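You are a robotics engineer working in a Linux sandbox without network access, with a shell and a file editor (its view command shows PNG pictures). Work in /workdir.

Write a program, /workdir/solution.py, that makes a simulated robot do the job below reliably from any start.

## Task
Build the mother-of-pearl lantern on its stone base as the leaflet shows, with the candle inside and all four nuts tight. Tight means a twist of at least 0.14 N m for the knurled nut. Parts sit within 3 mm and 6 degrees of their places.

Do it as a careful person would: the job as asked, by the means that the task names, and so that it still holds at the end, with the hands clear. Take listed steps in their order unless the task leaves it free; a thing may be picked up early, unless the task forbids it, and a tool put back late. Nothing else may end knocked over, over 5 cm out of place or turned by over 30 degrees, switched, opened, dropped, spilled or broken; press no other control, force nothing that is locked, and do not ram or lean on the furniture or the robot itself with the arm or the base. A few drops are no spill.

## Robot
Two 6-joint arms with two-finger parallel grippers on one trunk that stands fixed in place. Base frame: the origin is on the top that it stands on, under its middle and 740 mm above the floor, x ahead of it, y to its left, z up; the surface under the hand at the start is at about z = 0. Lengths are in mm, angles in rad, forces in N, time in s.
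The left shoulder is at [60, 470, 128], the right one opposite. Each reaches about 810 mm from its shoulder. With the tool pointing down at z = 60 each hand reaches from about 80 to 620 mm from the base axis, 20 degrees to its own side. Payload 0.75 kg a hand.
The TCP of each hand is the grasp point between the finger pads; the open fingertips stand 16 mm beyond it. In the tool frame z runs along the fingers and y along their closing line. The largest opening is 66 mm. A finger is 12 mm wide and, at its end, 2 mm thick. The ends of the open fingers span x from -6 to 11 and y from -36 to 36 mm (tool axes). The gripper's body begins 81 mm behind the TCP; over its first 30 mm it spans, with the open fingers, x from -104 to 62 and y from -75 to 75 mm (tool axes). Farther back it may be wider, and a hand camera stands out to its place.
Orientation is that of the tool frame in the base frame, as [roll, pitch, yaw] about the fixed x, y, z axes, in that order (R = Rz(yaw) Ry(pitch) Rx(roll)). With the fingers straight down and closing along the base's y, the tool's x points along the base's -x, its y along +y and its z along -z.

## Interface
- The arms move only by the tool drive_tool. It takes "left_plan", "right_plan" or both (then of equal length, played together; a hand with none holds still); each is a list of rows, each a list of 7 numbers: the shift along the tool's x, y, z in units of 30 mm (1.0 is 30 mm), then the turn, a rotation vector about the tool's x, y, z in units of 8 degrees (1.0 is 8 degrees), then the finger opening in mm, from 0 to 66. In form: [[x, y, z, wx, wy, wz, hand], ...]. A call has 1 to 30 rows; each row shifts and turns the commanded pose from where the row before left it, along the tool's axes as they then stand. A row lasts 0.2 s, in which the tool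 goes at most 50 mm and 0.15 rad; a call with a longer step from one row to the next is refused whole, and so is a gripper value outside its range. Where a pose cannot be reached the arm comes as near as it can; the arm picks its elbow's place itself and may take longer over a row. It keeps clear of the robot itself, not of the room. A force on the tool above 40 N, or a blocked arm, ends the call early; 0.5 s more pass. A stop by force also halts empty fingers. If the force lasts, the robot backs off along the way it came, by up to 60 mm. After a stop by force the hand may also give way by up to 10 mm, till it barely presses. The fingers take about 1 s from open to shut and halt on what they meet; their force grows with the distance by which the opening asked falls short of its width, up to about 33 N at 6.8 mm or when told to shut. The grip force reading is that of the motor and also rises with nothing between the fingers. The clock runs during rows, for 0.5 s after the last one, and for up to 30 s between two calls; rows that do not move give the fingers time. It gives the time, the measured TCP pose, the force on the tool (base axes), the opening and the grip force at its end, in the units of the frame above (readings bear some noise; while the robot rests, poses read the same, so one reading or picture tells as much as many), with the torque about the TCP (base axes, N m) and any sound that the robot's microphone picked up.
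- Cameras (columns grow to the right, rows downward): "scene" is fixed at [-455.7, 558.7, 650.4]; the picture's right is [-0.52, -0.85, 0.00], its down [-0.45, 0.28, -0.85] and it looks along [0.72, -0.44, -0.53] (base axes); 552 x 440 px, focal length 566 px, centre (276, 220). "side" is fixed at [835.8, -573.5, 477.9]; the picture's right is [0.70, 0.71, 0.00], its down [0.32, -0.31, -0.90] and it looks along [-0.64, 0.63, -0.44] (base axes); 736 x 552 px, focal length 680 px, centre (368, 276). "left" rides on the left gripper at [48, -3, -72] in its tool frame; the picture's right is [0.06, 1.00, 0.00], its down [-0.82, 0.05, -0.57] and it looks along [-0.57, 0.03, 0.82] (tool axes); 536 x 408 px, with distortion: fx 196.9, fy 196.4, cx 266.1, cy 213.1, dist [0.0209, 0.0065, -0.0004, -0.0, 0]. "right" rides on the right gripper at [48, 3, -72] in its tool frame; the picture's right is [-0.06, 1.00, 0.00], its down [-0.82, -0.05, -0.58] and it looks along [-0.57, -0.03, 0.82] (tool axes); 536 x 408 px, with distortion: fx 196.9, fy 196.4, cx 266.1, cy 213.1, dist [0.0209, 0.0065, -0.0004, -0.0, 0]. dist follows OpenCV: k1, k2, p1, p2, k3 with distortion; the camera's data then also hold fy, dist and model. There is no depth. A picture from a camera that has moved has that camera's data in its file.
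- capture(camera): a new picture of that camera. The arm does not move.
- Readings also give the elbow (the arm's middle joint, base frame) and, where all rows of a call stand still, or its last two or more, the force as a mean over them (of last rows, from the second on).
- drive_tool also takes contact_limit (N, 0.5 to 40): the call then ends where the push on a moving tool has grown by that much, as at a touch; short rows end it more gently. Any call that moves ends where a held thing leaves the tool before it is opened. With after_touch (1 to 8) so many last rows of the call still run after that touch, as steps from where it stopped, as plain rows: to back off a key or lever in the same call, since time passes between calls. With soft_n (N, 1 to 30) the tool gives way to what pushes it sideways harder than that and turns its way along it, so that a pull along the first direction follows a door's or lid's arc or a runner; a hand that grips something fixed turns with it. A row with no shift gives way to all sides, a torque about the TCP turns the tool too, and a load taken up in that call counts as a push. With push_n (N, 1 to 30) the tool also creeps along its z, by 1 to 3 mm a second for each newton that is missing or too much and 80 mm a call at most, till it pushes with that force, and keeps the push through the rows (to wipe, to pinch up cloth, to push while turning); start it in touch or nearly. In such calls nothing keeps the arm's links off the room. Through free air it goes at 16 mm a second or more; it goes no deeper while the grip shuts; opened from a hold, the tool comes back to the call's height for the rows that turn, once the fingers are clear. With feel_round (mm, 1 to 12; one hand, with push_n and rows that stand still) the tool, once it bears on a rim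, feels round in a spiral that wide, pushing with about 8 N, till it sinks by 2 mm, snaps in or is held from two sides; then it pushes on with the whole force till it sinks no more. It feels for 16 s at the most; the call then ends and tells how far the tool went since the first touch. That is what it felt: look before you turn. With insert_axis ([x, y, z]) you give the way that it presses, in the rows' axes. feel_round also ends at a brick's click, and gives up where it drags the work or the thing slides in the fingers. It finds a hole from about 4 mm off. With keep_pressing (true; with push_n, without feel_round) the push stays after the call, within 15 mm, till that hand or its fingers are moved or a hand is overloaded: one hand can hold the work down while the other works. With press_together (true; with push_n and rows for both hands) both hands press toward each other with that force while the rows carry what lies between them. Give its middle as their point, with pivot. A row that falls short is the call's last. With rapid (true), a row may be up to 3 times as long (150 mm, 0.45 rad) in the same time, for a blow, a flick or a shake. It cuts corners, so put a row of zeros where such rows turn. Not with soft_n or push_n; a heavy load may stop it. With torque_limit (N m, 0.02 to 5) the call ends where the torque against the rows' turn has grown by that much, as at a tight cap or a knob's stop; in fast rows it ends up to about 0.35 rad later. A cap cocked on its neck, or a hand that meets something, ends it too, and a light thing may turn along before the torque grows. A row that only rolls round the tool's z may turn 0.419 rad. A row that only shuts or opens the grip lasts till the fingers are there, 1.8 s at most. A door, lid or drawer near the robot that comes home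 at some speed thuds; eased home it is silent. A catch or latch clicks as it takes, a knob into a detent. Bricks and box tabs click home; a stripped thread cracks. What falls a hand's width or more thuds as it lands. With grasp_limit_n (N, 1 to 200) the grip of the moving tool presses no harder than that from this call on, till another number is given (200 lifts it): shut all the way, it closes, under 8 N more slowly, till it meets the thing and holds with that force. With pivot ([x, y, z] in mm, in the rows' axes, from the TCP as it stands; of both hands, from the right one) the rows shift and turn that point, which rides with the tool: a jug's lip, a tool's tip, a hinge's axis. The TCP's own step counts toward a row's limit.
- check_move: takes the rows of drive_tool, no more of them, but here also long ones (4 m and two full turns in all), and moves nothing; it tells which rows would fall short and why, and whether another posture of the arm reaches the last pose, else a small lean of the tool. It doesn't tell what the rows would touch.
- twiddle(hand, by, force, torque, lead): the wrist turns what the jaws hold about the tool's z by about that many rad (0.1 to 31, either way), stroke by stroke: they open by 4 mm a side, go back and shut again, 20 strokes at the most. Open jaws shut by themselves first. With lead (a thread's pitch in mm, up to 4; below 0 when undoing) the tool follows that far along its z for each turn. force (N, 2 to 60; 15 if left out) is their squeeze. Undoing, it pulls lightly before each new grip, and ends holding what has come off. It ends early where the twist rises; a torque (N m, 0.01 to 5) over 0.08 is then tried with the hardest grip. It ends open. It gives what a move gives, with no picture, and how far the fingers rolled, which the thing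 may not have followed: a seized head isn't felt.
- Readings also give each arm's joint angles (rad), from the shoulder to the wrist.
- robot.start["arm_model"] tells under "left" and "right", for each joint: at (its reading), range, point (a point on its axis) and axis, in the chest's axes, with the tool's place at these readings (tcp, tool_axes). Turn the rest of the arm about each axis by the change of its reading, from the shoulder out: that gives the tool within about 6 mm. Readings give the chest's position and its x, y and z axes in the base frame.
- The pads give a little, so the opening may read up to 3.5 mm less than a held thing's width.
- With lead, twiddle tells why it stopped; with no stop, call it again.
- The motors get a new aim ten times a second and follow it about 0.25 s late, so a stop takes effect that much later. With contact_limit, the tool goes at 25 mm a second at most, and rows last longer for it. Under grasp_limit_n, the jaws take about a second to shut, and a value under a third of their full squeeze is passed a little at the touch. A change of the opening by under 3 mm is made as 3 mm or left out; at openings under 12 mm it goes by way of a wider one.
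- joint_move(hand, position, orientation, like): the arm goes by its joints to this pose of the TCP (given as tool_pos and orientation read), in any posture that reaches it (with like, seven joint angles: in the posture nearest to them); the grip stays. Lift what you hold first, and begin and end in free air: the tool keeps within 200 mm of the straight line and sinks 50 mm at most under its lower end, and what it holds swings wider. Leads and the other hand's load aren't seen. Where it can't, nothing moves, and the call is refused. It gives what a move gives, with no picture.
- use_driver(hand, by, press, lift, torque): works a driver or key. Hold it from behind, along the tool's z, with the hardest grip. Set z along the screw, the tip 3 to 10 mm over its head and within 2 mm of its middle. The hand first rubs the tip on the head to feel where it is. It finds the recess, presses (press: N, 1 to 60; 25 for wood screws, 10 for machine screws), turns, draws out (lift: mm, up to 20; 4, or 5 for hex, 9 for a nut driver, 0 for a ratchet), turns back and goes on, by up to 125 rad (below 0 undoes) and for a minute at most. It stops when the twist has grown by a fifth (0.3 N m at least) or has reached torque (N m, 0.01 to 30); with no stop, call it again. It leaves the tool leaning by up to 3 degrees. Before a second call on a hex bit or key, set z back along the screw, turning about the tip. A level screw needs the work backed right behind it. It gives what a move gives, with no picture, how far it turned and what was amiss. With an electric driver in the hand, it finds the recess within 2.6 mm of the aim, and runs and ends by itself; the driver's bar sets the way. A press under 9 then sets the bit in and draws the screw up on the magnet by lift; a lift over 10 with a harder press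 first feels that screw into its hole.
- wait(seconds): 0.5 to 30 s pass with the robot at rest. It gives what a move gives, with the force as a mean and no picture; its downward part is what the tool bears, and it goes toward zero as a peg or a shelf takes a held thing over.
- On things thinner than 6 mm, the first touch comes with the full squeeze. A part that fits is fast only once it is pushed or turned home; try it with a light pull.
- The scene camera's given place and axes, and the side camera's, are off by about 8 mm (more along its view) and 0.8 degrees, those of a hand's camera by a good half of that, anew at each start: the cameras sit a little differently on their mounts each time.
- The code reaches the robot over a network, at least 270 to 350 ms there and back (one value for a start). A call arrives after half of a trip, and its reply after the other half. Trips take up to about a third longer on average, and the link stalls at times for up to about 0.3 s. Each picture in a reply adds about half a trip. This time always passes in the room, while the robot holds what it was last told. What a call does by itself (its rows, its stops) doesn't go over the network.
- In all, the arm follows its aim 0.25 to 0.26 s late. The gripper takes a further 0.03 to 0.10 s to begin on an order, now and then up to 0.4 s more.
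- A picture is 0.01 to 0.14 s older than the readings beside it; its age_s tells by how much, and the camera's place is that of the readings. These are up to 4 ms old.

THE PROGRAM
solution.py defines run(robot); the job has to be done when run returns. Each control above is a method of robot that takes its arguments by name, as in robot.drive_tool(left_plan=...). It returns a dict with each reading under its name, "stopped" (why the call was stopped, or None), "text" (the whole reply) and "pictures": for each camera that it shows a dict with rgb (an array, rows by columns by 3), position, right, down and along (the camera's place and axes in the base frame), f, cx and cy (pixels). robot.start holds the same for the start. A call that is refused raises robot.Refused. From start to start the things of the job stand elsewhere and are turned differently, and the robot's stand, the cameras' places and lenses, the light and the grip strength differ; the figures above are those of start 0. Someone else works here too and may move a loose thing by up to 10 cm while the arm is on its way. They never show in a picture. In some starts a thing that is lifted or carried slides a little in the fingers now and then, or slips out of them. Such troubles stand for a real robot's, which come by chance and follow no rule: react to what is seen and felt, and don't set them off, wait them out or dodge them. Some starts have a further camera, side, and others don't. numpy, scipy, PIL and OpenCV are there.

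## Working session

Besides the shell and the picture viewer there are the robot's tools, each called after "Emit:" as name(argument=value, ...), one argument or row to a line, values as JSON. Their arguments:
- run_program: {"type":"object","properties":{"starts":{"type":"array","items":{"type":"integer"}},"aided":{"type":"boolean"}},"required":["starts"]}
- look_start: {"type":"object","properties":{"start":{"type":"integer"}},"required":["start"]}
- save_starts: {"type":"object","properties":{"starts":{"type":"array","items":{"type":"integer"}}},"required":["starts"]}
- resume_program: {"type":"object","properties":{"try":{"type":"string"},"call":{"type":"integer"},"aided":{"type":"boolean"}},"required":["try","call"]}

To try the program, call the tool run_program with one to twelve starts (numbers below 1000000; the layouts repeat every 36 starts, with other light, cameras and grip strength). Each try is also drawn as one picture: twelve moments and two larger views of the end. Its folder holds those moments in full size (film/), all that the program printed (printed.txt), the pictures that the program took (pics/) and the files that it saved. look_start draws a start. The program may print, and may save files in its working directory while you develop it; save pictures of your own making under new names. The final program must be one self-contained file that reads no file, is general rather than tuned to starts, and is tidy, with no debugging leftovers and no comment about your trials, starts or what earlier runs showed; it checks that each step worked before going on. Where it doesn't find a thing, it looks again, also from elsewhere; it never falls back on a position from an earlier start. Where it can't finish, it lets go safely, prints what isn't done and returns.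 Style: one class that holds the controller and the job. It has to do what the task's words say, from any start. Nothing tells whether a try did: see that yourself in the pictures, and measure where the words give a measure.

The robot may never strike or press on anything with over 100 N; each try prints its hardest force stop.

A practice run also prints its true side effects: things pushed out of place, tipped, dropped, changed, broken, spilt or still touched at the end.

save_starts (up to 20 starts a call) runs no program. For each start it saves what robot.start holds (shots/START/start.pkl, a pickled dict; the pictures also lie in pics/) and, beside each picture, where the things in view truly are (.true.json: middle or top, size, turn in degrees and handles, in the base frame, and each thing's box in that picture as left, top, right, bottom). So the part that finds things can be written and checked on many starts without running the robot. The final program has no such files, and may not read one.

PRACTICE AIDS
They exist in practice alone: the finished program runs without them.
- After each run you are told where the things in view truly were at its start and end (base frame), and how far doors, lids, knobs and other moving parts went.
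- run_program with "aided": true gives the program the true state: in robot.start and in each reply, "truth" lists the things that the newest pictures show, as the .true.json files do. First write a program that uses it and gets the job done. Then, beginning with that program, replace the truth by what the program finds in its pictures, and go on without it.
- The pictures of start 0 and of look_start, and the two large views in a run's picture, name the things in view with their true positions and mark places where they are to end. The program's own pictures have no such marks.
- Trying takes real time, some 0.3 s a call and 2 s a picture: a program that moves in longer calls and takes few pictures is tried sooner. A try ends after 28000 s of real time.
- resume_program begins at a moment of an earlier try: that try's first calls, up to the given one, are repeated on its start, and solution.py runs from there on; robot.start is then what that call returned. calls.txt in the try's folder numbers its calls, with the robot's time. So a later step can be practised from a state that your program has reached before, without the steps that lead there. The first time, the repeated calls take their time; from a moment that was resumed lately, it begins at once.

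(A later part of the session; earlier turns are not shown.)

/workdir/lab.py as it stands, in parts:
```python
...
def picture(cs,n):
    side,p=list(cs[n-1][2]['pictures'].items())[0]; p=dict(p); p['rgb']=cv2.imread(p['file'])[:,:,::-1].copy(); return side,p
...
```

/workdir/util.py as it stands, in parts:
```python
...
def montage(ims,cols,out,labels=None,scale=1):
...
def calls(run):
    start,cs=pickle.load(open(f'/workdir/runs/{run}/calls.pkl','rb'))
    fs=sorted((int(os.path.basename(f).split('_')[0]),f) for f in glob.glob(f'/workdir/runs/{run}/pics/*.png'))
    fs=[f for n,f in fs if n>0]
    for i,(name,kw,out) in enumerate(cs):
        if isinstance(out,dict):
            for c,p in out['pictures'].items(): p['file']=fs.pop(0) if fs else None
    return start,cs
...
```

Emit:
run_program(
  starts=[10,15,12,2,7,18],
)

```text
start 10: the program ran to its end; ended at 1368 s after 675 calls; force stops 0; side effects: lantern nut1 is still touched; picture: runs/015_start10/film.png
truly, at the start (base frame, mm): candle cup middle [158.0, 152.0, 10.0], turned -96.0 degrees; pillar candle middle [246.0, 483.0, 20.0], turned 159.0 degrees; corner post middle [250.0, 289.0, 64.0], turned -79.0 degrees; corner post middle [260.0, 236.0, 64.0], turned -79.0 degrees; corner post middle [271.0, 183.0, 64.0], turned -79.0 degrees; corner post middle [281.0, 130.0, 64.0], turned -79.0 degrees; carved panel middle [386.0, 337.0, 25.0], turned -5.0 degrees; carved panel middle [382.0, 291.0, 25.0], turned -5.0 degrees; carved panel middle [379.0, 245.0, 25.0], turned -5.0 degrees; carved panel middle [375.0, 199.0, 25.0], turned -5.0 degrees; shell pane middle [380.0, -156.0, 34.0], turned 0.0 degrees; shell pane middle [380.0, -202.0, 34.0], turned 0.0 degrees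; shell pane middle [380.0, -248.0, 34.0], turned 0.0 degrees; shell pane middle [380.0, -294.0, 34.0], turned 0.0 degrees; top frame middle [206.0, -330.0, 19.0], turned -112.0 degrees; copper cowl middle [532.0, 370.0, 26.0], turned 73.0 degrees
truly, at the end (base frame, mm): candle cup middle [330.0, 0.0, 40.0], turned -110.0 degrees; pillar candle middle [330.0, 0.0, 54.0], turned 69.0 degrees; corner post middle [374.0, -45.0, 83.0], turned -91.0 degrees; corner post middle [286.0, -43.0, 83.0], turned -91.0 degrees; corner post middle [374.0, 44.0, 83.0], turned -91.0 degrees; corner post middle [286.0, 45.0, 83.0], turned -90.0 degrees; carved panel middle [331.0, 44.0, 56.0], turned -1.0 degrees; carved panel middle [286.0, 0.0, 56.0], turned -90.0 degrees; carved panel middle [374.0, 0.0, 56.0], turned -91.0 degrees; carved panel middle [330.0, -44.0, 56.0], turned 179.0 degrees; shell pane middle [329.0, 44.0, 105.0], turned -1.0 degrees; shell pane middle [374.0, 0.0, 105.0], turned 89.0 degrees; shell pane middle [329.0, -44.0, 105.0], turned -1.0 degrees; shell pane middle [286.0, 1.0, 105.0], turned 90.0 degrees; top frame middle [330.0, 0.0, 140.0], turned -91.0 degrees; copper cowl middle [532.0, 370.0, 26.0], turned 73.0 degrees
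p 0
 672 take miss [ 1.3 -0.5  1.1] [ 0.1  0.1 -0.2] share 0.23
 673 gripped 20.6 of 21.6 32.9
 675 held (-0.3 -0.1 -3.8 | -0.0 -0.1 0.0) share 0.28
 675 TROUBLE the nut cannot be set down as it is held
 675 TROUBLE the nut cannot be set down as it is held
 675 TROUBLE the nut cannot be set down as it is held
 675 TROUBLE the nut cannot be set down as it is held
 675 TROUBLE the nut cannot be set down as it is held
 675 TROUBLE the nut cannot be set down as it is held
 675 TROUBLE the nut cannot be set down as it is held
 675 TROUBLE the nut cannot be set down as it is held
in(robot): _run(robot)
                     ~~~~^^^^^^^
  File "solution.py", line 1482, in run
    builder.build()
    ~~~~~~~~~~~~~^^
  File "solution.py", line 1468, in build
    self.advance(loose)
    ~~~~~~~~~~~~^^^^^^^
  File "solution.py", line 1451, in advance
    raise Trouble(f"the {arm.held.kind} cannot be set down as it is held")
RuntimeError: the nut cannot be set down as it is held

calls 675 cpu 75

start 15: the program ran to its end; ended at 534 s after 290 calls; force stops 0; side effects: none; picture: runs/015_start15/film.png
truly, at the start (base frame, mm): candle cup middle [258.0, 400.0, 10.0], turned 51.0 degrees; pillar candle middle [492.0, 359.0, 20.0], turned -39.0 degrees; corner post middle [281.0, 302.0, 64.0], turned -104.0 degrees; corner post middle [268.0, 250.0, 64.0], turned -104.0 degrees; corner post middle [255.0, 197.0, 64.0], turned -104.0 degrees; corner post middle [243.0, 145.0, 64.0], turned -104.0 degrees; carved panel middle [386.0, 278.0, 25.0], turned 0.0 degrees; carved panel middle [386.0, 232.0, 25.0], turned 0.0 degrees; carved panel middle [387.0, 186.0, 25.0], turned 0.0 degrees; carved panel middle [387.0, 140.0, 25.0], turned 0.0 degrees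; shell pane middle [357.0, -130.0, 34.0], turned 14.0 degrees; shell pane middle [368.0, -174.0, 34.0], turned 14.0 degrees; shell pane middle [379.0, -219.0, 34.0], turned 14.0 degrees; shell pane middle [391.0, -263.0, 34.0], turned 14.0 degrees; top frame middle [360.0, -437.0, 19.0], turned -68.0 degrees; copper cowl middle [356.0, 443.0, 26.0], turned 152.0 degrees
truly, at the end (base frame, mm): candle cup middle [331.0, 0.0, 40.0], turned -9.0 degrees; pillar candle middle [330.0, 0.0, 54.0], turned -114.0 degrees; corner post middle [287.0, 44.0, 83.0], turned 180.0 degrees; corner post middle [286.0, -44.0, 83.0], turned -180.0 degrees; corner post middle [374.0, 44.0, 83.0], turned -180.0 degrees; corner post middle [374.0, -44.0, 83.0], turned -90.0 degrees; carved panel middle [386.0, 278.0, 25.0], turned 0.0 degrees; carved panel middle [386.0, 232.0, 25.0], turned 0.0 degrees; carved panel middle [387.0, 186.0, 25.0], turned 0.0 degrees; carved panel middle [387.0, 140.0, 25.0], turned 0.0 degrees; shell pane middle [357.0, -130.0, 34.0], turned 14.0 degrees; shell pane middle [368.0, -174.0, 34.0], turned 14.0 degrees; shell pane middle [379.0, -219.0, 34.0], turned 14.0 degrees; shell pane middle [391.0, -263.0, 34.0], turned 14.0 degrees; top frame middle [360.0, -437.0, 19.0], turned -68.0 degrees; copper cowl middle [356.0, 443.0, 26.0], turned 152.0 degrees
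 discover panel 4 [502. 660.   0.] worth 0.53 [0.22]
 240 discover panel 4 [487. 687.   0.] worth 0.48 []
 240 discover panel 4 [646. 658.   0.] worth 0.46 [0.19]
 290 discover panel 4 [573. 658.   0.] worth 0.52 [0.22, 0.22, 0.2, 0.14]
 290 discover panel 4 [550. 658.   0.] worth 0.52 [0.23, 0.23, 0.2, 0.19]
 290 discover panel 4 [550. 658.   0.] worth 0.52 [0.22, 0.23, 0.2, 0.19]
 290 discover panel 4 [597. 658.   0.] worth 0.51 [0.22, 0.22, 0.2, 0.14]
 290 discover panel 4 [413. 660.   0.] worth 0.49 [0.22, 0.16, 0.13, 0.11, 0.27]
 290 TROUBLE the panel is not to be seen
  ~~~~~~~~~^^^^^^^^^^^
  File "solution.py", line 1308, in take
    self.confirm(self.look(arm), part)
    ~~~~~~~~~~~~^^^^^^^^^^^^^^^^^^^^^^
  File "solution.py", line 1292, in confirm
    self.find_again(moved, [view])
    ~~~~~~~~~~~~~~~^^^^^^^^^^^^^^^
  File "solution.py", line 967, in find_again
    raise Trouble(f"the {body.kind} is not to be seen")
RuntimeError: the panel is not to be seen

calls 290 cpu 30

start 12: the program ran to its end; ended at 89 s after 55 calls; force stops 1, the hardest at 50 N; side effects: none; picture: runs/015_start12/film.png
truly, at the start (base frame, mm): candle cup middle [327.0, 513.0, 10.0], turned -45.0 degrees; pillar candle middle [326.0, 613.0, 20.0], turned 119.0 degrees; corner post middle [241.0, 389.0, 64.0], turned -109.0 degrees; corner post middle [224.0, 338.0, 64.0], turned -109.0 degrees; corner post middle [206.0, 287.0, 64.0], turned -109.0 degrees; corner post middle [189.0, 236.0, 64.0], turned -109.0 degrees; carved panel middle [340.0, 404.0, 25.0], turned 1.0 degrees; carved panel middle [340.0, 358.0, 25.0], turned 1.0 degrees; carved panel middle [341.0, 312.0, 25.0], turned 1.0 degrees; carved panel middle [342.0, 266.0,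 25.0], turned 1.0 degrees; shell pane middle [374.0, -34.0, 34.0], turned -7.0 degrees; shell pane middle [369.0, -79.0, 34.0], turned -7.0 degrees; shell pane middle [363.0, -125.0, 34.0], turned -7.0 degrees; shell pane middle [358.0, -171.0, 34.0], turned -7.0 degrees; top frame middle [210.0, -288.0, 19.0], turned -77.0 degrees; copper cowl middle [566.0, 521.0, 26.0], turned 82.0 degrees
truly, at the end (base frame, mm): candle cup middle [327.0, 513.0, 10.0], turned -45.0 degrees; pillar candle middle [326.0, 613.0, 20.0], turned 119.0 degrees; corner post middle [241.0, 389.0, 64.0], turned -109.0 degrees; corner post middle [224.0, 338.0, 64.0], turned -109.0 degrees; corner post middle [206.0, 287.0, 64.0], turned -109.0 degrees; corner post middle [189.0, 236.0, 64.0], turned -109.0 degrees; carved panel middle [340.0, 404.0, 25.0], turned 1.0 degrees; carved panel middle [340.0, 358.0, 25.0], turned 1.0 degrees; carved panel middle [341.0, 312.0, 25.0], turned 1.0 degrees; carved panel middle [342.0, 266.0, 25.0], turned 1.0 degrees; shell pane middle [374.0, -34.0, 34.0], turned -7.0 degrees; shell pane middle [369.0, -79.0, 34.0], turned -7.0 degrees; shell pane middle [363.0, -125.0, 34.0], turned -7.0 degrees; shell pane middle [358.0, -171.0, 34.0], turned -7.0 degrees; top frame middle [210.0, -288.0, 19.0], turned -77.0 degrees; copper cowl middle [566.0, 521.0, 26.0], turned 82.0 degrees
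  53 STOP stopped in row 8 (right hand): the force on the tool passed its limit at 50 N (the readings are from after the stop); the commanded pose is now the measured one [ 268. -540.  276.]
ne 1111, in travel
    self.follow(arm, rows, opening)
    ~~~~~~~~~~~^^^^^^^^^^^^^^^^^^^^
  File "solution.py", line 1038, in follow
    raise Trouble(f"the {arm.side} arm was stopped: {stopped}")
RuntimeError: the right arm was stopped: stopped in row 8 (right hand): the force on the tool passed its limit at 50 N (the readings are from after the stop); the commanded pose is now the measured one

calls 55 cpu 2

start 2: the program ran to its end; ended at 1639 s after 859 calls; force stops 0; side effects: none; picture: runs/015_start2/film.png
truly, at the start (base frame, mm): candle cup middle [133.0, 236.0, 10.0], turned -132.0 degrees; pillar candle middle [393.0, 59.0, 20.0], turned -98.0 degrees; corner post middle [227.0, 242.0, 64.0], turned -89.0 degrees; corner post middle [228.0, 188.0, 64.0], turned -89.0 degrees; corner post middle [230.0, 134.0, 64.0], turned -89.0 degrees; corner post middle [231.0, 80.0, 64.0], turned -89.0 degrees; carved panel middle [323.0, 268.0, 25.0], turned 14.0 degrees; carved panel middle [334.0, 224.0, 25.0], turned 14.0 degrees; carved panel middle [345.0, 179.0, 25.0], turned 14.0 degrees; carved panel middle [356.0, 134.0, 25.0], turned 14.0 degrees; shell pane middle [296.0, -218.0, 34.0], turned 12.0 degrees; shell pane middle [306.0, -263.0, 34.0], turned 12.0 degrees; shell pane middle [315.0, -308.0, 34.0], turned 12.0 degrees; shell pane middle [324.0, -353.0, 34.0], turned 12.0 degrees; top frame middle [303.0, -510.0, 19.0], turned -66.0 degrees; copper cowl middle [370.0, 389.0, 26.0], turned -59.0 degrees
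truly, at the end (base frame, mm): pillar candle middle [279.0, -48.0, 54.0], turned -143.0 degrees; corner post middle [324.0, -94.0, 83.0], turned -92.0 degrees; corner post middle [324.0, -5.0, 83.0], turned -90.0 degrees; corner post middle [236.0, -94.0, 83.0], turned -88.0 degrees; corner post middle [236.0, -6.0, 83.0], turned -89.0 degrees; carved panel middle [280.0, -6.0, 56.0], turned 0.0 degrees; carved panel middle [236.0, -50.0, 56.0], turned 90.0 degrees; carved panel middle [281.0, -93.0, 56.0], turned 180.0 degrees; carved panel middle [324.0, -49.0, 56.0], turned -90.0 degrees; shell pane middle [281.0, -5.0, 105.0], turned 0.0 degrees; shell pane middle [281.0, -93.0, 105.0], turned 0.0 degrees; shell pane middle [325.0, -50.0, 105.0], turned 90.0 degrees; shell pane middle [236.0, -49.0, 105.0], turned 90.0 degrees; top frame middle [281.0, -49.0, 140.0], turned 0.0 degrees; copper cowl middle [370.0, 389.0, 26.0], turned -59.0 degrees; knurled nut middle [389.0, -148.0, 11.0], turned -101.0 degrees
[0.43]
 835 TROUBLE the nut was not where it had been
 835 TAKE nut 2 right tilt 0 [136.  37.   0.] seat None q [1.41 0.66 1.27 0.04 1.22 0.04] cost 0.0 drop 0
 841 discover nut 2 [134.  35.   0.] worth 0.73 [0.24]
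 847 discover nut 2 [134.  37.   0.] worth 0.60 [0.43]
 847 TROUBLE the nut was not where it had been
 847 TAKE nut 2 right tilt 0 [136.  37.   0.] seat None q [1.41 0.66 1.27 0.04 1.22 0.04] cost 0.0 drop 0
 853 discover nut 2 [134.  35.   0.] worth 0.75 [0.24]
 859 discover nut 2 [134.  35.   0.] worth 0.59 [0.43]
 859 TROUBLE the nut was not where it had been
~~~~~~~~^^^^^^^
  File "solution.py", line 1461, in advance
    return self.take(move.take)
           ~~~~~~~~~^^^^^^^^^^^
  File "solution.py", line 1308, in take
    self.confirm(self.look(arm), part)
    ~~~~~~~~~~~~^^^^^^^^^^^^^^^^^^^^^^
  File "solution.py", line 1293, in confirm
    raise Trouble(f"the {moved.kind} was not where it had been")
RuntimeError: the nut was not where it had been

calls 859 cpu 107

start 7: the program ran to its end; ended at 2721 s after 1382 calls; force stops 0; side effects: lantern cowl is still touched; picture: runs/015_start7/film.png
truly, at the start (base frame, mm): candle cup middle [184.0, 255.0, 10.0], turned -113.0 degrees; pillar candle middle [139.0, 342.0, 20.0], turned 43.0 degrees; corner post middle [174.0, 164.0, 64.0], turned -111.0 degrees; corner post middle [155.0, 114.0, 64.0], turned -111.0 degrees; corner post middle [136.0, 63.0, 64.0], turned -111.0 degrees; corner post middle [117.0, 13.0, 64.0], turned -111.0 degrees; carved panel middle [306.0, 243.0, 25.0], turned 5.0 degrees; carved panel middle [310.0, 198.0, 25.0], turned 5.0 degrees; carved panel middle [314.0, 152.0, 25.0], turned 5.0 degrees; carved panel middle [318.0, 106.0, 25.0], turned 5.0 degrees; shell pane middle [354.0, -229.0, 34.0], turned 1.0 degrees; shell pane middle [355.0, -275.0, 34.0], turned 1.0 degrees; shell pane middle [356.0, -321.0, 34.0], turned 1.0 degrees; shell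 pane middle [357.0, -367.0, 34.0], turned 1.0 degrees; top frame middle [355.0, -550.0, 19.0], turned -69.0 degrees; copper cowl middle [514.0, 214.0, 26.0], turned -155.0 degrees
truly, at the end (base frame, mm): candle cup middle [330.0, -100.0, 40.0], turned -113.0 degrees; pillar candle middle [330.0, -100.0, 54.0], turned 13.0 degrees; corner post middle [374.0, -56.0, 83.0], turned -90.0 degrees; corner post middle [286.0, -144.0, 83.0], turned -90.0 degrees; corner post middle [286.0, -56.0, 83.0], turned -90.0 degrees; corner post middle [374.0, -144.0, 83.0], turned -180.0 degrees; carved panel middle [286.0, -100.0, 56.0], turned -90.0 degrees; carved panel middle [330.0, -56.0, 56.0], turned -180.0 degrees; carved panel middle [330.0, -144.0, 56.0], turned -180.0 degrees; carved panel middle [374.0, -100.0, 56.0], turned -90.0 degrees; shell pane middle [330.0, -55.0, 105.0], turned 0.0 degrees; shell pane middle [330.0, -144.0, 105.0], turned 0.0 degrees; shell pane middle [374.0, -100.0, 105.0], turned 90.0 degrees; shell pane middle [286.0, -100.0, 105.0], turned 90.0 degrees; top frame middle [329.0, -100.0, 140.0], turned 0.0 degrees; copper cowl middle [329.0, -101.0, 176.0], turned 140.0 degrees
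 -1.9 0.0)
1372   to 18.0: (-1.4 0.1 16.4 | 0.3 1.7 -0.0) share 0.55 (0.3 0.1 -0.1 | 0.3 -1.6 0.0)
1374   to 15.0: (-0.1 0.1 14.4 | 0.1 -0.3 0.0) share 0.55 (-0.3 -0.0 0.0 | 0.0 0.4 0.0)
1376   to 5.0: (-0.1 0.2 5.8 | 0.1 0.1 -0.0) share 0.56 (0.2 0.0 0.0 | -0.0 -0.1 -0.0)
1378   to -2.0: (-0.3 0.1 3.0 | 0.2 0.7 0.0) share 0.44 (0.4 -0.0 0.0 | 0.2 -1.4 -0.0)
1380   wiggle -2.0: (-0.0 0.4 2.6 | 0.2 0.9 -0.0) share 0.45 (0.6 -0.1 -0.1 | 0.2 -1.8 -0.0)
1382   to 18.0: (-0.9 0.2 16.4 | 0.3 1.2 -0.1) share 0.56 (0.1 -0.1 0.2 | 0.2 -1.4 0.0)
1382 TROUBLE the cowl does not go in
n.py", line 1482, in run
    builder.build()
    ~~~~~~~~~~~~~^^
  File "solution.py", line 1468, in build
    self.advance(loose)
    ~~~~~~~~~~~~^^^^^^^
  File "solution.py", line 1453, in advance
    return self.leave(move.leave)
           ~~~~~~~~~~^^^^^^^^^^^^
  File "solution.py", line 1401, in leave
    raise Trouble(f"the {part.kind} does not go in")
RuntimeError: the cowl does not go in

calls 1382 cpu 140

start 18: the program ran to its end; ended at 88 s after 55 calls; force stops 1, the hardest at 41 N; side effects: none; picture: runs/015_start18/film.png
truly, at the start (base frame, mm): candle cup middle [491.0, 417.0, 10.0], turned 124.0 degrees; pillar candle middle [157.0, 227.0, 20.0], turned -122.0 degrees; corner post middle [258.0, 462.0, 64.0], turned -81.0 degrees; corner post middle [267.0, 409.0, 64.0], turned -81.0 degrees; corner post middle [276.0, 356.0, 64.0], turned -81.0 degrees; corner post middle [285.0, 303.0, 64.0], turned -81.0 degrees; carved panel middle [380.0, 404.0, 25.0], turned 0.0 degrees; carved panel middle [380.0, 358.0, 25.0], turned 0.0 degrees; carved panel middle [380.0, 312.0, 25.0], turned 0.0 degrees; carved panel middle [380.0, 266.0, 25.0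], turned 0.0 degrees; shell pane middle [387.0, -16.0, 34.0], turned 0.0 degrees; shell pane middle [387.0, -62.0, 34.0], turned 0.0 degrees; shell pane middle [387.0, -108.0, 34.0], turned 0.0 degrees; shell pane middle [388.0, -154.0, 34.0], turned 0.0 degrees; top frame middle [243.0, -347.0, 19.0], turned -71.0 degrees; copper cowl middle [379.0, 516.0, 26.0], turned 30.0 degrees
truly, at the end (base frame, mm): candle cup middle [491.0, 417.0, 10.0], turned 124.0 degrees; pillar candle middle [157.0, 227.0, 20.0], turned -122.0 degrees; corner post middle [258.0, 462.0, 64.0], turned -81.0 degrees; corner post middle [267.0, 409.0, 64.0], turned -81.0 degrees; corner post middle [276.0, 356.0, 64.0], turned -81.0 degrees; corner post middle [285.0, 303.0, 64.0], turned -81.0 degrees; carved panel middle [380.0, 404.0, 25.0], turned 0.0 degrees; carved panel middle [380.0, 358.0, 25.0], turned 0.0 degrees; carved panel middle [380.0, 312.0, 25.0], turned 0.0 degrees; carved panel middle [380.0, 266.0, 25.0], turned 0.0 degrees; shell pane middle [387.0, -16.0, 34.0], turned 0.0 degrees; shell pane middle [387.0, -62.0, 34.0], turned 0.0 degrees; shell pane middle [387.0, -108.0, 34.0], turned 0.0 degrees; shell pane middle [388.0, -154.0, 34.0], turned 0.0 degrees; top frame middle [243.0, -347.0, 19.0], turned -71.0 degrees; copper cowl middle [379.0, 516.0, 26.0], turned 30.0 degrees
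  53 STOP stopped in row 9 (right hand): the force on the tool passed its limit at 41 N (the readings are from after the stop); the commanded pose is now the measured one [ 268. -543.  278.]
ne 1111, in travel
    self.follow(arm, rows, opening)
    ~~~~~~~~~~~^^^^^^^^^^^^^^^^^^^^
  File "solution.py", line 1038, in follow
    raise Trouble(f"the {arm.side} arm was stopped: {stopped}")
RuntimeError: the right arm was stopped: stopped in row 9 (right hand): the force on the tool passed its limit at 41 N (the readings are from after the stop); the commanded pose is now the measured one

calls 55 cpu 2
```

```bash
cd /workdir; cat runs/015_start12/printed.txt | cut -c1-200 | head; python - <<'E'
from lab import *
st,cs=calls('015_start12')
for n in range(44,56):
    name,kw,o=cs[n-1]
    if name=='capture': print(n,name); continue
    print(n,name,len(kw.get('right_plan',[])),o['time_s'],o['right_tool_pos'],o['right_joint angles'],o['right_ft_force'],o['right_elbow'],o['stopped'] and o['stopped'][:40], o.get('sound'))
    if name=='joint_move': print('     like',np.round(kw['like'],3))
print(cs[52][2]['text'][:600])
E
grep -v discover runs/015_start7/printed.txt | awk '/TAKE frame/{p=1} p' | cut -c1-330 | head -150
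```

```text
  53 STOP stopped in row 8 (right hand): the force on the tool passed its limit at 50 N (the readings are from after the stop); the commanded pose is now the measured one [ 268. -540.  276.]
ne 1111, in travel
    self.follow(arm, rows, opening)
    ~~~~~~~~~~~^^^^^^^^^^^^^^^^^^^^
  File "solution.py", line 1038, in follow
    raise Trouble(f"the {arm.side} arm was stopped: {stopped}")
RuntimeError: the right arm was stopped: stopped in row 8 (right hand): the force on the tool passed its limit at 50 N (the readings are from after the stop); the commanded pose is now the measured on

calls 55 cpu 2                                                                                                                                                                                          
44 drive_tool 12 73.5 [447.8, -246.0, 268.6] [0.524, 0.14, 0.0, 1.281, 0.0, 1.466, -0.002] [-11.4, -6.4, -5.0] [147.0, -419.9, 417.1] None None
45 capture
46 joint_move 0 75.1 [448.3, -245.9, 268.9] [0.524, 0.14, 0.0, 1.279, 0.0, 1.464, 0.0] [-7.4, -4.7, -2.9] [147.0, -419.9, 417.1] None None
     like [0.52 0.14 0.   1.27 0.   1.46 0.01]
47 drive_tool 13 78.6 [459.2, -469.5, 269.6] [0.002, 0.15, 0.0, 1.241, 0.0, 1.749, 0.784] [-14.4, -0.2, -8.8] [163.9, -470.0, 416.0] None None
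48 capture
49 joint_move 0 80.2 [459.3, -470.0, 269.8] [0.0, 0.15, 0.0, 1.239, 0.0, 1.751, 0.784] [-12.4, 0.9, -7.5] [163.9, -470.0, 416.0] None None
     like [-0.    0.15  0.    1.23  0.    1.75  0.79]
50 drive_tool 5 82.1 [390.0, -470.4, 269.1] [-0.002, 0.026, 0.0, 1.414, 0.0, 1.876, 0.787] [15.4, 0.5, 5.2] [127.3, -470.1, 425.8] None None
51 capture
52 joint_move 0 83.7 [389.3, -470.4, 269.3] [-0.002, 0.024, 0.0, 1.414, 0.0, 1.88, 0.787] [10.7, -0.1, 1.3] [127.3, -470.1, 425.8] None None
     like [-0.   -0.01  0.    1.41  0.    1.88  0.79]
53 drive_tool 10 86.2 [267.2, -539.6, 276.0] [-0.354, -0.344, 0.0, 1.773, 0.035, 1.88, 0.169] [-5.8, 5.4, -10.1] [18.0, -453.9, 431.3] stopped in row 8 (right hand): the force None
54 joint_move 0 87.3 [268.2, -540.2, 276.4] [-0.353, -0.34, 0.0, 1.77, 0.031, 1.88, 0.168] [6.1, -2.6, 4.2] [18.9, -455.1, 431.0] None None
     like [-0.35 -0.36  0.    1.77  0.04  1.88  0.17]
55 drive_tool 2 88.5 [268.1, -540.1, 276.3] [-0.353, -0.34, 0.0, 1.77, 0.031, 1.88, 0.168] [6.0, -2.3, 3.4] [18.9, -455.1, 431.0] None None
time_s: 86.2
left_tool_pos: [279.1, 507.9, 280.6]
left_orientation: [-3.138, -0.08, -2.972]
left_ft_force: [-2.5, -0.5, -2.2]
left_torque: [0.08, -0.21, 0.01]
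left_opening: 66.0
left_finger_force: 0.0
left_joint angles: [-0.175, -0.384, 0.0, 1.784, 0.002, 1.824, -0.005]
left_elbow: [4.0, 459.9, 428.0]
right_tool_pos: [267.2, -539.6, 276.0]
right_orientation: [3.135, -0.169, 2.627]
right_ft_force: [-5.8, 5.4, -10.1]
right_torque: [-0.13, -0.07, 0.02]
right_opening: 66.0
right_finger_force: 0.1
right_joint angles: [-0.354, -0.344, 0.0, 1.773, 0.035, 1.88, 0.169]
right_elbow: [18.0, -453.9, 431.3
 921 TAKE frame 1 right tilt 0 [ 355. -549.   14.] seat None q [-0.14 -0.    2.29  0.02  0.86 -0.45] cost 0.0 drop 0
 928 take miss [ 0.8  1.2 -0.8] [0.  0.2 0.1] share 0.57
 929 gripped 32.9 of 35.0 33.2
 931 held (-1.3 -0.5 -0.1 | -0.2 -0.0 -0.1) share 0.56
 931 LEAVE frame 1 right tilt -0 [ 332. -100.  135.] seat 0 q [ 1.01  0.28  1.46  0.02  1.41 -0.5 ] cost 0.0 drop 0
 936   to 23.5: (0.4 -1.1 23.1 | -0.1 -0.0 0.0) share 0.57 (0.0 0.0 0.1 | 0.1 -0.1 0.0)
 938   to 13.5: (-0.6 1.3 13.1 | -0.0 1.4 0.3) share 0.60 (0.4 0.1 0.0 | 0.1 -1.6 0.0)
 940   to -2.0: (-1.0 0.3 0.5 | -0.1 0.2 0.2) share 0.61 (0.1 0.0 0.1 | 0.0 -0.4 0.0)
 943 left (-0.7 0.2 0.4 | 0.0 0.0 0.2) share 0.62
 943 TAKE nut 3 right tilt 0 [ 539. -394.    0.] seat None q [ 0.15  0.57  1.44  0.02  1.13 -0.06] cost 0.0 drop 0
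 948 take miss [-0.8  0.3 -1.1] [ 0.  -0.1 -0.2] share 0.30
 949 gripped 20.7 of 21.6 33.2
 951 held (0.9 0.2 -1.6 | 0.2 -0.9 0.0) share 0.37
 951 LEAVE nut 3 right tilt -1 [375. -56. 145.] seat 2 q [ 0.92  0.63  0.84  0.02  1.69 -0.34] cost 2.3 drop 0
 956   to 13.5: (0.5 0.1 12.8 | -0.1 0.7 -0.0) share 0.27 (-0.0 -0.0 0.1 | 0.0 -0.5 -0.0)
 958   to 5.5: (-1.1 -0.1 10.6 | -0.5 4.9 -0.1) share 0.27 (-0.2 -0.0 0.5 | -0.2 -5.2 0.0)
 959 time_s: 1773.6 | left_tool_pos: [271.5, 503.5, 280.3] | left_orientation: [-3.101, -0.093, -2.948] | left_ft_force: [0.5, -0.1, 1.1] | left_torque: [0.02, 0.0, 0.01] | left_opening: 65.9 | left_finger_force: 0.1 | left_joint angles: [-0.195, -0.403, 0.0, 1.801, 0.042, 1.836, 0.009] | left_elbow: [-2.0, 458.0, 427.1] | right
 963 left (0.2 0.4 0.1 | -0.1 -0.1 -0.0) share 0.06
 963 TAKE nut 4 right tilt 0 [ 185. -189.    0.] seat None q [ 1.14  0.08  2.23  0.02  0.84 -0.11] cost 0.0 drop 0
 967 TROUBLE the nut was not where it had been
 967 TAKE nut 4 right tilt 0 [ 186. -186.    0.] seat None q [ 1.15  0.1   2.21  0.02  0.84 -0.11] cost 0.0 drop 0
 972 take miss [-0.   0.3 -0.5] [-0.1  0.3  0.1] share 0.20
 973 gripped 20.4 of 21.6 32.9
 975 held (0.1 0.2 -2.0 | 0.1 -0.6 -0.0) share 0.33
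 975 LEAVE nut 4 right tilt -1 [ 287. -144.  145.] seat 0 q [0.95 0.15 1.6  0.02 1.41 0.22] cost 2.4 drop 0
 980   to 13.5: (-0.6 -0.5 12.8 | -0.2 0.1 0.1) share 0.23 (0.0 -0.0 -0.0 | 0.0 0.0 0.0)
 982   to 5.5: (-0.2 0.1 8.8 | -0.0 -0.2 0.1) share 0.27 (-0.3 0.1 0.6 | 0.1 0.0 0.0)
 983 time_s: 1884.2 | left_tool_pos: [271.3, 503.5, 280.6] | left_orientation: [-3.101, -0.091, -2.948] | left_ft_force: [0.4, -0.7, -0.3] | left_mean force: [0.02, -0.16, -0.11] | left_torque: [0.0, -0.03, 0.01] | left_opening: 65.9 | left_finger_force: 0.1 | left_joint angles: [-0.195, -0.405, 0.0, 1.801, 0.042, 1.836, 0.009] 
 984 time_s: 1947.8 | left_tool_pos: [271.3, 503.5, 280.6] | left_orientation: [-3.101, -0.091, -2.948] | left_ft_force: [0.2, 0.4, -0.4] | left_mean force: [-0.07, -0.03, 0.01] | left_torque: [-0.01, -0.02, 0.01] | left_opening: 65.9 | left_finger_force: 0.0 | left_joint angles: [-0.195, -0.405, 0.0, 1.801, 0.042, 1.836, 0.009]
 985 time_s: 1982.9 | left_tool_pos: [271.3, 503.5, 280.6] | left_orientation: [-3.101, -0.091, -2.948] | left_ft_force: [-0.6, -0.6, 0.1] | left_torque: [0.01, 0.0, 0.02] | left_opening: 65.9 | left_finger_force: 0.0 | left_joint angles: [-0.195, -0.405, 0.0, 1.801, 0.042, 1.836, 0.009] | left_elbow: [-2.0, 458.0, 427.1] | righ
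 989 left (-1.1 0.5 0.3 | -0.0 -0.1 -0.0) share 0.11
 989 TAKE nut 2 right tilt 0 [ 370. -442.    0.] seat None q [ 0.08  0.1   2.21  0.02  0.84 -0.13] cost 0.0 drop 0
 994 take miss [0.3 1.3 0.4] [0.  0.  0.1] share 0.30
 995 gripped 20.4 of 21.6 32.9
 997 held (0.1 0.1 -2.5 | -0.0 -0.2 0.0) share 0.34
 997 LEAVE nut 2 right tilt -0 [ 375. -145.  145.] seat 1 q [0.8  0.33 1.34 0.02 1.48 0.06] cost 3.0 drop 0
1002   to 13.5: (-0.0 -0.2 15.0 | 0.2 0.3 0.2) share 0.28 (0.2 -0.1 0.0 | 0.1 -0.1 -0.0)
1004   to 5.5: (0.5 0.1 8.6 | 0.3 0.2 0.2) share 0.25 (0.2 -0.1 0.0 | 0.1 -0.1 -0.0)
1005 time_s: 2042.9 | left_tool_pos: [271.3, 503.5, 280.6] | left_orientation: [-3.101, -0.091, -2.948] | left_ft_force: [0.7, 0.5, -0.5] | left_torque: [0.03, 0.0, 0.01] | left_opening: 65.9 | left_finger_force: 0.0 | left_joint angles: [-0.195, -0.405, 0.0, 1.801, 0.042, 1.836, 0.009] | left_elbow: [-2.0, 458.0, 427.1] | right
1009 left (-1.7 -0.7 0.7 | 0.0 -0.3 0.0) share 0.16
1009 TAKE nut 1 right tilt 0 [ 452. -277.    0.] seat None q [ 0.45  0.43  1.69  0.02  1.03 -0.28] cost 0.0 drop 0
1012 TROUBLE the nut was not where it had been
1012 TAKE nut 1 right tilt 0 [ 451. -276.    0.] seat None q [ 0.45  0.43  1.68  0.02  1.03 -0.28] cost 0.0 drop 0
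1017 take miss [ 0.3 -0.7 -2.1] [ 0.2 -0.2 -0. ] share 0.12
1019 take miss [-1.5 -0.5 -0.9] [ 0.2 -0.1 -0.1] share 0.17
1020 gripped 20.7 of 21.6 33.1
1022 held (1.9 0.3 -1.7 | 0.3 0.1 0.0) share 0.27
1022 LEAVE nut 1 right tilt 0 [287. -56. 145.] seat 3 q [ 1.06  0.41  1.22  0.03  1.52 -0.19] cost 2.5 drop 0
1027   to 13.5: (-1.3 0.4 11.7 | 0.2 0.3 0.2) share 0.23 (-0.0 -0.0 -0.0 | 0.0 -0.0 -0.0)
1029   to 13.5: (-0.3 0.6 11.9 | 0.3 0.1 0.2) share 0.24 (-0.0 0.0 -0.0 | 0.0 -0.0 0.0)
1031   to 5.5: (0.0 0.2 8.2 | 0.2 -0.1 0.2) share 0.24 (-0.0 0.0 -0.0 | 0.0 -0.0 -0.0)
1032 time_s: 2120.9 | left_tool_pos: [271.3, 503.5, 280.6] | left_orientation: [-3.101, -0.091, -2.948] | left_ft_force: [-0.2, 0.7, -0.1] | left_torque: [0.03, 0.0, -0.03] | left_opening: 65.9 | left_finger_force: 0.0 | left_joint angles: [-0.195, -0.405, 0.0, 1.801, 0.042, 1.836, 0.009] | left_elbow: [-2.0, 458.0, 427.1] | rig
1036 left (0.0 -0.1 0.2 | 0.0 0.0 0.0) share 0.08
1036 TAKE cowl 1 left tilt 0 [516. 214.   0.] seat None q [-0.5   0.67  1.17 -0.04  1.31  0.  ] cost 0.0 drop 0
1043 take miss [ 0.4 -0.5  1.2] [-0.2  0.1  0.4] share 0.67
1044 gripped 16.6 of 18.4 33.3
1046 held (-0.7 0.0 -1.2 | -0.1 -0.1 -0.0) share 0.71
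1046 LEAVE cowl 1 left tilt -0 [180. -80.   0.] seat None q [-1.34  0.85  0.84 -0.05  1.46 -0.06] cost 0.0 drop 0
1051   to 5.0: (0.1 0.5 4.1 | 0.0 0.3 -0.3) share 0.69 (-0.1 -0.0 -0.0 | 0.0 0.1 -0.0)
1053   to -1.5: (0.5 0.8 -0.3 | 0.0 -0.0 -0.1) share 0.70 (-0.1 -0.0 0.0 | 0.0 0.1 -0.0)
1056 left (0.2 0.8 0.0 | 0.0 0.0 0.0) share 0.72
1056 TAKE cowl 1 right tilt 0 [181. -80.   0.] seat None q [1.26 0.31 1.78 0.02 1.06 0.01] cost 0.0 drop 0
1064 take miss [-0.7 -0.3 -0.6] [ 0.  -0.1 -0.1] share 0.55
1065 gripped 16.6 of 18.4 33.2
1067 held (0.5 -0.2 0.7 | -0.2 0.5 0.1) share 0.61
1067 LEAVE cowl 1 right tilt 1 [ 330. -101.  135.] seat 0 q [ 0.93  0.34  1.26  0.02  1.54 -0.06] cost 0.0 drop 0
1072   to 15.0: (1.2 -0.3 16.6 | -0.1 -0.1 0.2) share 0.55 (0.2 -0.0 -0.2 | -0.0 -0.3 0.0)
1074   to 15.0: (0.1 -0.6 13.8 | 0.1 0.4 0.2) share 0.55 (0.2 0.0 -0.0 | 0.1 -0.3 0.0)
1076   to 5.0: (0.3 -0.3 4.1 | 0.1 0.7 0.3) share 0.52 (0.6 0.1 0.0 | 0.1 -0.7 0.1)
1078   to -2.0: (0.3 -0.1 2.7 | 0.2 1.1 0.5) share 0.46 (1.2 0.1 -0.1 | 0.2 -1.8 0.2)
1080   wiggle -2.0: (-0.1 -0.7 2.4 | 0.3 1.3 0.5) share 0.45 (1.1 0.1 -0.2 | 0.3 -2.1 0.3)
1082   to 18.0: (-0.6 -0.4 18.0 | 0.5 1.5 0.5) share 0.55 (0.4 0.1 -0.1 | 0.4 -1.4 0.3)
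1084   to 15.0: (-0.5 0.4 14.1 | 0.1 0.5 0.3) share 0.56 (0.2 0.0 -0.0 | -0.0 -0.2 0.0)
1086   to 5.0: (-0.2 0.5 5.4 | -0.0 0.7 0.2) share 0.55 (0.6 -0.0 0.0 | -0.0 -0.7 0.1)
1088   to -2.0: (-0.0 0.5 2.5 | 0.1 0.5 0.2) share 0.40 (0.1 -0.2 -0.1 | 0.0 -1.1 -0.0)
1090   wiggle -2.0: (0.4 0.7 2.6 | 0.1 0.4 0.0) share 0.41 (0.2 -0.2 0.0 | 0.0 -1.4 0.0)
1092   to 18.0: (-0.7 -0.0 16.8 | 0.2 0.9 -0.1) share 0.54 (-0.0 -0.1 0.2 | 0.1 -1.0 0.1)
1094   to 15.0: (0.2 1.2 14.7 | 0.2 0.2 0.1) share 0.55 (-0.0 0.0 -0.0 | 0.0 -0.0 0.1)
1096   to 5.0: (-1.1 0.7 5.4 | 0.1 0.4 0.1) share 0.54 (0.3 -0.0 -0.1 | -0.0 -0.3 0.2)
1098   to -2.0: (-0.7 0.5 2.3 | 0.1 0.6 0.1) share 0.42 (0.4 -0.0 -0.3 | -0.0 -0.9 0.2)
1100   wiggle -2.0: (0.3 -0.4 2.5 | -0.0 0.5 0.1) share 0.42 (0.5 -0.0 -0.3 | -0.0 -1.5 0.2)
1102   to 18.0: (-2.5 -0.2 17.0 | 0.1 1.4 0.1) share 0.52 (0.3 -0.0 -0.1 | 0.1 -1.4 0.1)
1102 TROUBLE the cowl does not go in
1102 LEAVE cowl 1 right tilt 5 [180. -80.   0.] seat None q [1.27 0.26 1.85 0.01 0.95 0.03] cost 0.0 drop 0
1107   to 5.0: (-1.4 -0.1 4.3 | -0.1 0.5 -0.0) share 0.62 (0.1 0.0 0.1 | -0.0 -0.3 -0.0)
1109   to -1.5: (-0.8 0.1 -0.8 | -0.2 0.9 -0.0) share 0.62 (0.4 -0.0 -0.0 | -0.1 -0.7 -0.1)
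1112 left (-0.4 0.7 0.0 | 0.0 0.0 0.0) share 0.62
1112 TAKE cowl 1 right tilt 0 [179. -80.   0.] seat None q [1.27 0.31 1.78 0.02 1.06 0.01] cost 0.0 drop 0
1117 take miss [-0.6  0.4  0.2] [-0.1 -0.1 -0.3] share 0.56
1118 gripped 16.6 of 18.4 32.7
1120 held (0.3 -0.2 -0.1 | -0.2 0.7 -0.1) share 0.62
1120 LEAVE cowl 1 right tilt 1 [ 330. -100.  135.] seat 0 q [ 0.93  0.34  1.26  0.02  1.53 -0.05] cost 0.0 drop 0
1125   to 15.0: (0.5 0.0 14.3 | -0.0 -0.1 -0.1) share 0.57 (0.1 -0.0 -0.2 | -0.0 -0.1 0.1)
1127   to 5.0: (0.2 -0.2 3.1 | 0.1 0.1 -0.3) share 0.43 (0.0 -0.0 -0.3 | -0.0 -0.1 -0.1)
1129   to -2.0: (0.1 -0.2 2.5 | 0.1 0.5 -0.3) share 0.41 (0.3 -0.1 -0.1 | 0.1 -1.0 -0.2)
1131   wiggle -2.0: (0.5 -0.7 2.6 | 0.2 0.7 -0.0) share 0.45 (0.6 -0.0 -0.2 | 0.2 -1.5 -0.1)
1133   to 18.0: (-0.2 0.5 17.3 | 0.3 1.3 0.1) share 0.54 (0.3 -0.0 -0.2 | 0.2 -1.2 -0.1)
1135   to 15.0: (-0.3 0.8 15.3 | 0.2 0.3 0.2) share 0.57 (0.1 0.0 0.0 | 0.0 -0.2 0.0)
1137   to 5.0: (0.5 1.4 7.6 | 0.2 0.1 0.3) share 0.56 (0.3 0.0 0.0 | 0.0 -0.3 0.0)
1139   to -2.0: (0.7 1.2 2.5 | 0.3 0.3 0.2) share 0.44 (0.2 0.1 -0.1 | 0.1 -0.9 -0.0)
1141   wiggle -2.0: (0.9 0.7 2.8 | 0.3 0.2 -0.1) share 0.41 (0.0 0.0 -0.1 | 0.2 -0.8 -0.1)
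1143   to 18.0: (0.1 -0.3 17.8 | 0.4 1.0 -0.2) share 0.54 (0.2 0.0 -0.0 | 0.2 -1.1 -0.0)
1145   to 15.0: (2.0 -0.1 16.2 | 0.3 -0.3 -0.1) share 0.53 (-0.1 0.0 0.2 | -0.0 0.2 0.0)
1147   to 15.0: (1.6 0.4 15.5 | 0.2 -0.3 -0.1) share 0.54 (0.0 -0.0 -0.0 | -0.0 -0.0 0.1)
1149   to 15.0: (-0.3 0.7 15.4 | 0.3 0.2 -0.0) share 0.54 (0.1 0.0 -0.1 | 0.0 -0.1 0.1)
1151   to 5.0: (-0.1 0.7 5.1 | 0.0 0.4 0.1) share 0.52 (0.5 -0.0 0.0 | -0.1 -0.5 0.1)
1153   to -2.0: (0.3 1.1 2.9 | 0.1 0.1 0.2) share 0.41 (0.1 -0.1 0.0 | 0.0 -0.5 0.1)
1155   wiggle -2.0: (0.8 0.8 2.8 | 0.1 0.2 0.1) share 0.42 (0.3 -0.1 0.0 | 0.0 -0.9 0.1)
1157   to 18.0: (1.1 0.4 18.5 | 0.1 1.3 0.0) share 0.53 (0.3 -0.1 0.0 | 0.0 -1.2 0.1)
1157 TROUBLE the cowl does not go in
1157 LEAVE cowl 1 right tilt 4 [220.  40.   0.] seat None q [1.26 0.67 1.17 0.01 1.24 0.01] cost 0.0 drop 0
1162   to 5.0: (-1.3 0.8 4.8 | 0.2 0.4 0.3) share 0.62 (0.0 0.0 -0.1 | -0.0 -0.2 -0.0)
1164   to -1.5: (-0.3 0.7 1.0 | 0.3 0.3 0.1) share 0.62 (0.1 0.0 -0.0 | -0.0 -0.6 -0.0)
1167 left (0.1 1.1 0.0 | 0.0 0.0 0.0) share 0.61
1167 TAKE cowl 1 right tilt 0 [219.  40.   0.] seat None q [1.26 0.72 1.08 0.01 1.35 0.01] cost 0.0 drop 0
1172 take miss [0.1 1.4 0.4] [ 0.1 -0.  -0.3] share 0.59
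1174 take miss [0.2 0.7 1.1] [ 0.2  0.1 -0.3] share 0.60
1175 gripped 16.6 of 18.4 32.9
1177 held (-0.6 -0.2 -1.2 | -0.7 0.4 -0.1) share 0.62
1177 LEAVE cowl 1 right tilt 0 [ 329. -101.  135.] seat 0 q [ 0.94  0.34  1.27  0.    1.53 -0.05] cost 0.0 drop 0
1182   to 15.0: (-0.6 1.1 15.8 | 0.1 0.4 0.1) share 0.57 (0.2 0.1 0.2 | 0.1 -0.4 -0.0)
1184   to 15.0: (-0.0 1.0 14.1 | 0.1 -0.3 0.2) share 0.54 (-0.1 0.0 -0.1 | 0.0 0.2 0.0)
1186   to 5.0: (0.0 0.6 3.4 | 0.2 0.1 0.2) share 0.44 (0.2 0.1 -0.1 | 0.1 -0.3 -0.0)
1188   to -2.0: (-0.1 0.6 2.8 | 0.5 0.6 0.1) share 0.41 (0.1 0.1 -0.0 | 0.4 -1.1 -0.1)
1190   wiggle -2.0: (0.3 -0.1 2.8 | 0.5 0.8 -0.0) share 0.43 (0.3 0.1 -0.2 | 0.5 -1.7 -0.1)
1192   to 18.0: (-0.5 0.3 17.7 | 0.7 1.6 -0.1) share 0.52 (0.1 0.1 -0.0 | 0.6 -1.5 -0.0)
1194   to 15.0: (0.3 0.7 15.0 | 0.1 -0.3 0.0) share 0.56 (-0.1 0.0 0.1 | 0.0 0.2 -0.0)
1196   to 5.0: (-0.3 0.8 5.2 | 0.2 -0.1 0.0) share 0.52 (0.1 0.1 0.1 | 0.0 -0.1 -0.1)
1198   to -2.0: (-0.3 0.8 2.9 | 0.5 0.6 0.1) share 0.44 (0.3 0.1 0.1 | 0.4 -1.2 -0.1)
1200   wiggle -2.0: (0.7 0.9 3.0 | 0.6 0.5 -0.0) share 0.44 (0.3 0.2 0.2 | 0.8 -1.3 -0.0)
1202   to 18.0: (-1.0 0.2 17.8 | 0.9 1.8 -0.2) share 0.52 (0.3 0.2 -0.1 | 0.9 -1.6 0.0)
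1204   to 15.0: (1.4 0.4 14.9 | 0.3 0.0 -0.1) share 0.55 (-0.1 0.0 0.1 | 0.0 0.2 0.0)
1206   to 15.0: (1.1 0.5 15.2 | 0.2 -0.1 -0.0) share 0.55 (-0.1 -0.0 0.0 | -0.0 0.1 0.0)
1208   to 5.0: (-0.6 0.9 5.5 | 0.0 0.1 0.0) share 0.56 (0.2 0.0 0.1 | 0.0 -0.1 -0.0)
1210   to -2.0: (-0.3 0.6 3.3 | 0.1 -0.4 -0.1) share 0.41 (-0.2 -0.1 0.8 | 0.5 -0.4 -0.1)
1212   wiggle -2.0: (1.1 -0.0 2.9 | 0.4 0.4 -0.3) share 0.45 (0.3 -0.0 0.3 | 0.6 -1.2 -0.1)
1214   to 18.0: (-0.6 0.3 18.7 | 0.7 1.3 -0.4) share 0.50 (0.0 0.0 0.5 | 0.7 -1.2 -0.1)
1214 TROUBLE the cowl does not go in
1215 LEAVE cowl 1 right tilt 5 [220.  40.   0.] seat None q [ 1.28  0.66  1.21 -0.04  1.2   0.04] cost 0.0 drop 0
1220   to 5.0: (-0.9 -0.0 5.1 | -0.4 0.3 -0.1) share 0.64 (0.0 -0.0 -0.1 | -0.3 -0.3 -0.0)
1222   to -1.5: (-0.5 -1.0 0.1 | -0.4 0.3 -0.1) share 0.61 (0.0 -0.0 -0.1 | -0.3 -0.6 0.0)
1225 left (-0.5 0.8 0.0 | 0.0 0.0 0.0) share 0.65
1225 TAKE cowl 1 right tilt 0 [219.  40.   0.] seat None q [1.26 0.72 1.08 0.01 1.35 0.01] cost 0.0 drop 0
1230 take miss [-0.   0.4 -1.3] [ 0.  -0.1  0. ] share 0.58
1231 gripped 16.6 of 18.4 32.3
1233 held (-0.7 -0.3 0.9 | -0.7 0.7 -0.1) share 0.64
1233 LEAVE cowl 1 right tilt 1 [ 329. -100.  135.] seat 0 q [ 0.94  0.33  1.27  0.    1.53 -0.05] cost 0.0 drop 0
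1238   to 15.0: (-2.0 0.5 13.2 | -0.0 0.5 -0.1) share 0.57 (0.2 0.0 0.2 | 0.0 -0.4 0.0)
1240   to 15.0: (-0.9 0.2 12.8 | -0.0 0.2 -0.1) share 0.55 (-0.1 0.0 -0.1 | 0.0 0.1 -0.0)
1242   to 5.0: (-0.9 0.4 5.3 | 0.2 0.6 -0.0) share 0.53 (0.3 0.1 -0.1 | 0.1 -0.3 0.1)
```

View /workdir/runs/015_start12/film.png

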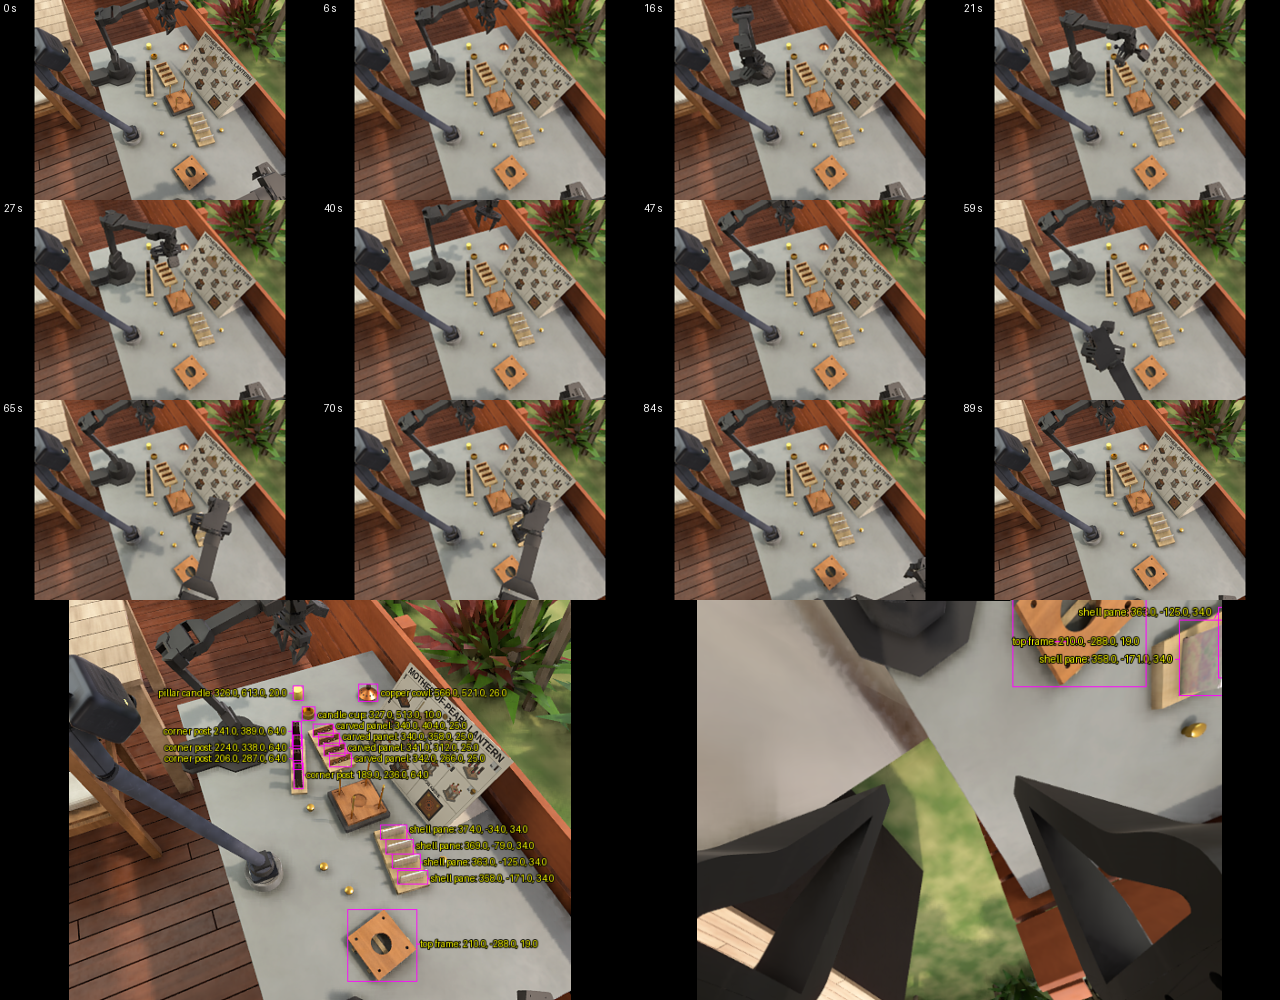

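```bash
cd /workdir; python - <<'E'
from lab import *
ims=[]
for run,ns in (('015_start12',(48,51)),('015_start10',(51,54))):
    st,cs=calls(run)
    for n in ns:
        side,p=picture(cs,n); ims.append(p['rgb'][:,:,::-1]); print(run,n,np.round(p['position']))
ims+= [cv2.resize(cv2.imread(f'shots/{k}/pics/000_scene.png'),(536,408)) for k in (12,7)]
montage([np.ascontiguousarray(i) for i in ims],3,'tmp/a.jpg')
E
```

```text
015_start12 48 [ 428. -434.  342.]
015_start12 51 [ 372. -434.  346.]
015_start10 51 [ 372. -435.  346.]
015_start10 54 [ 188. -540.  350.]
```

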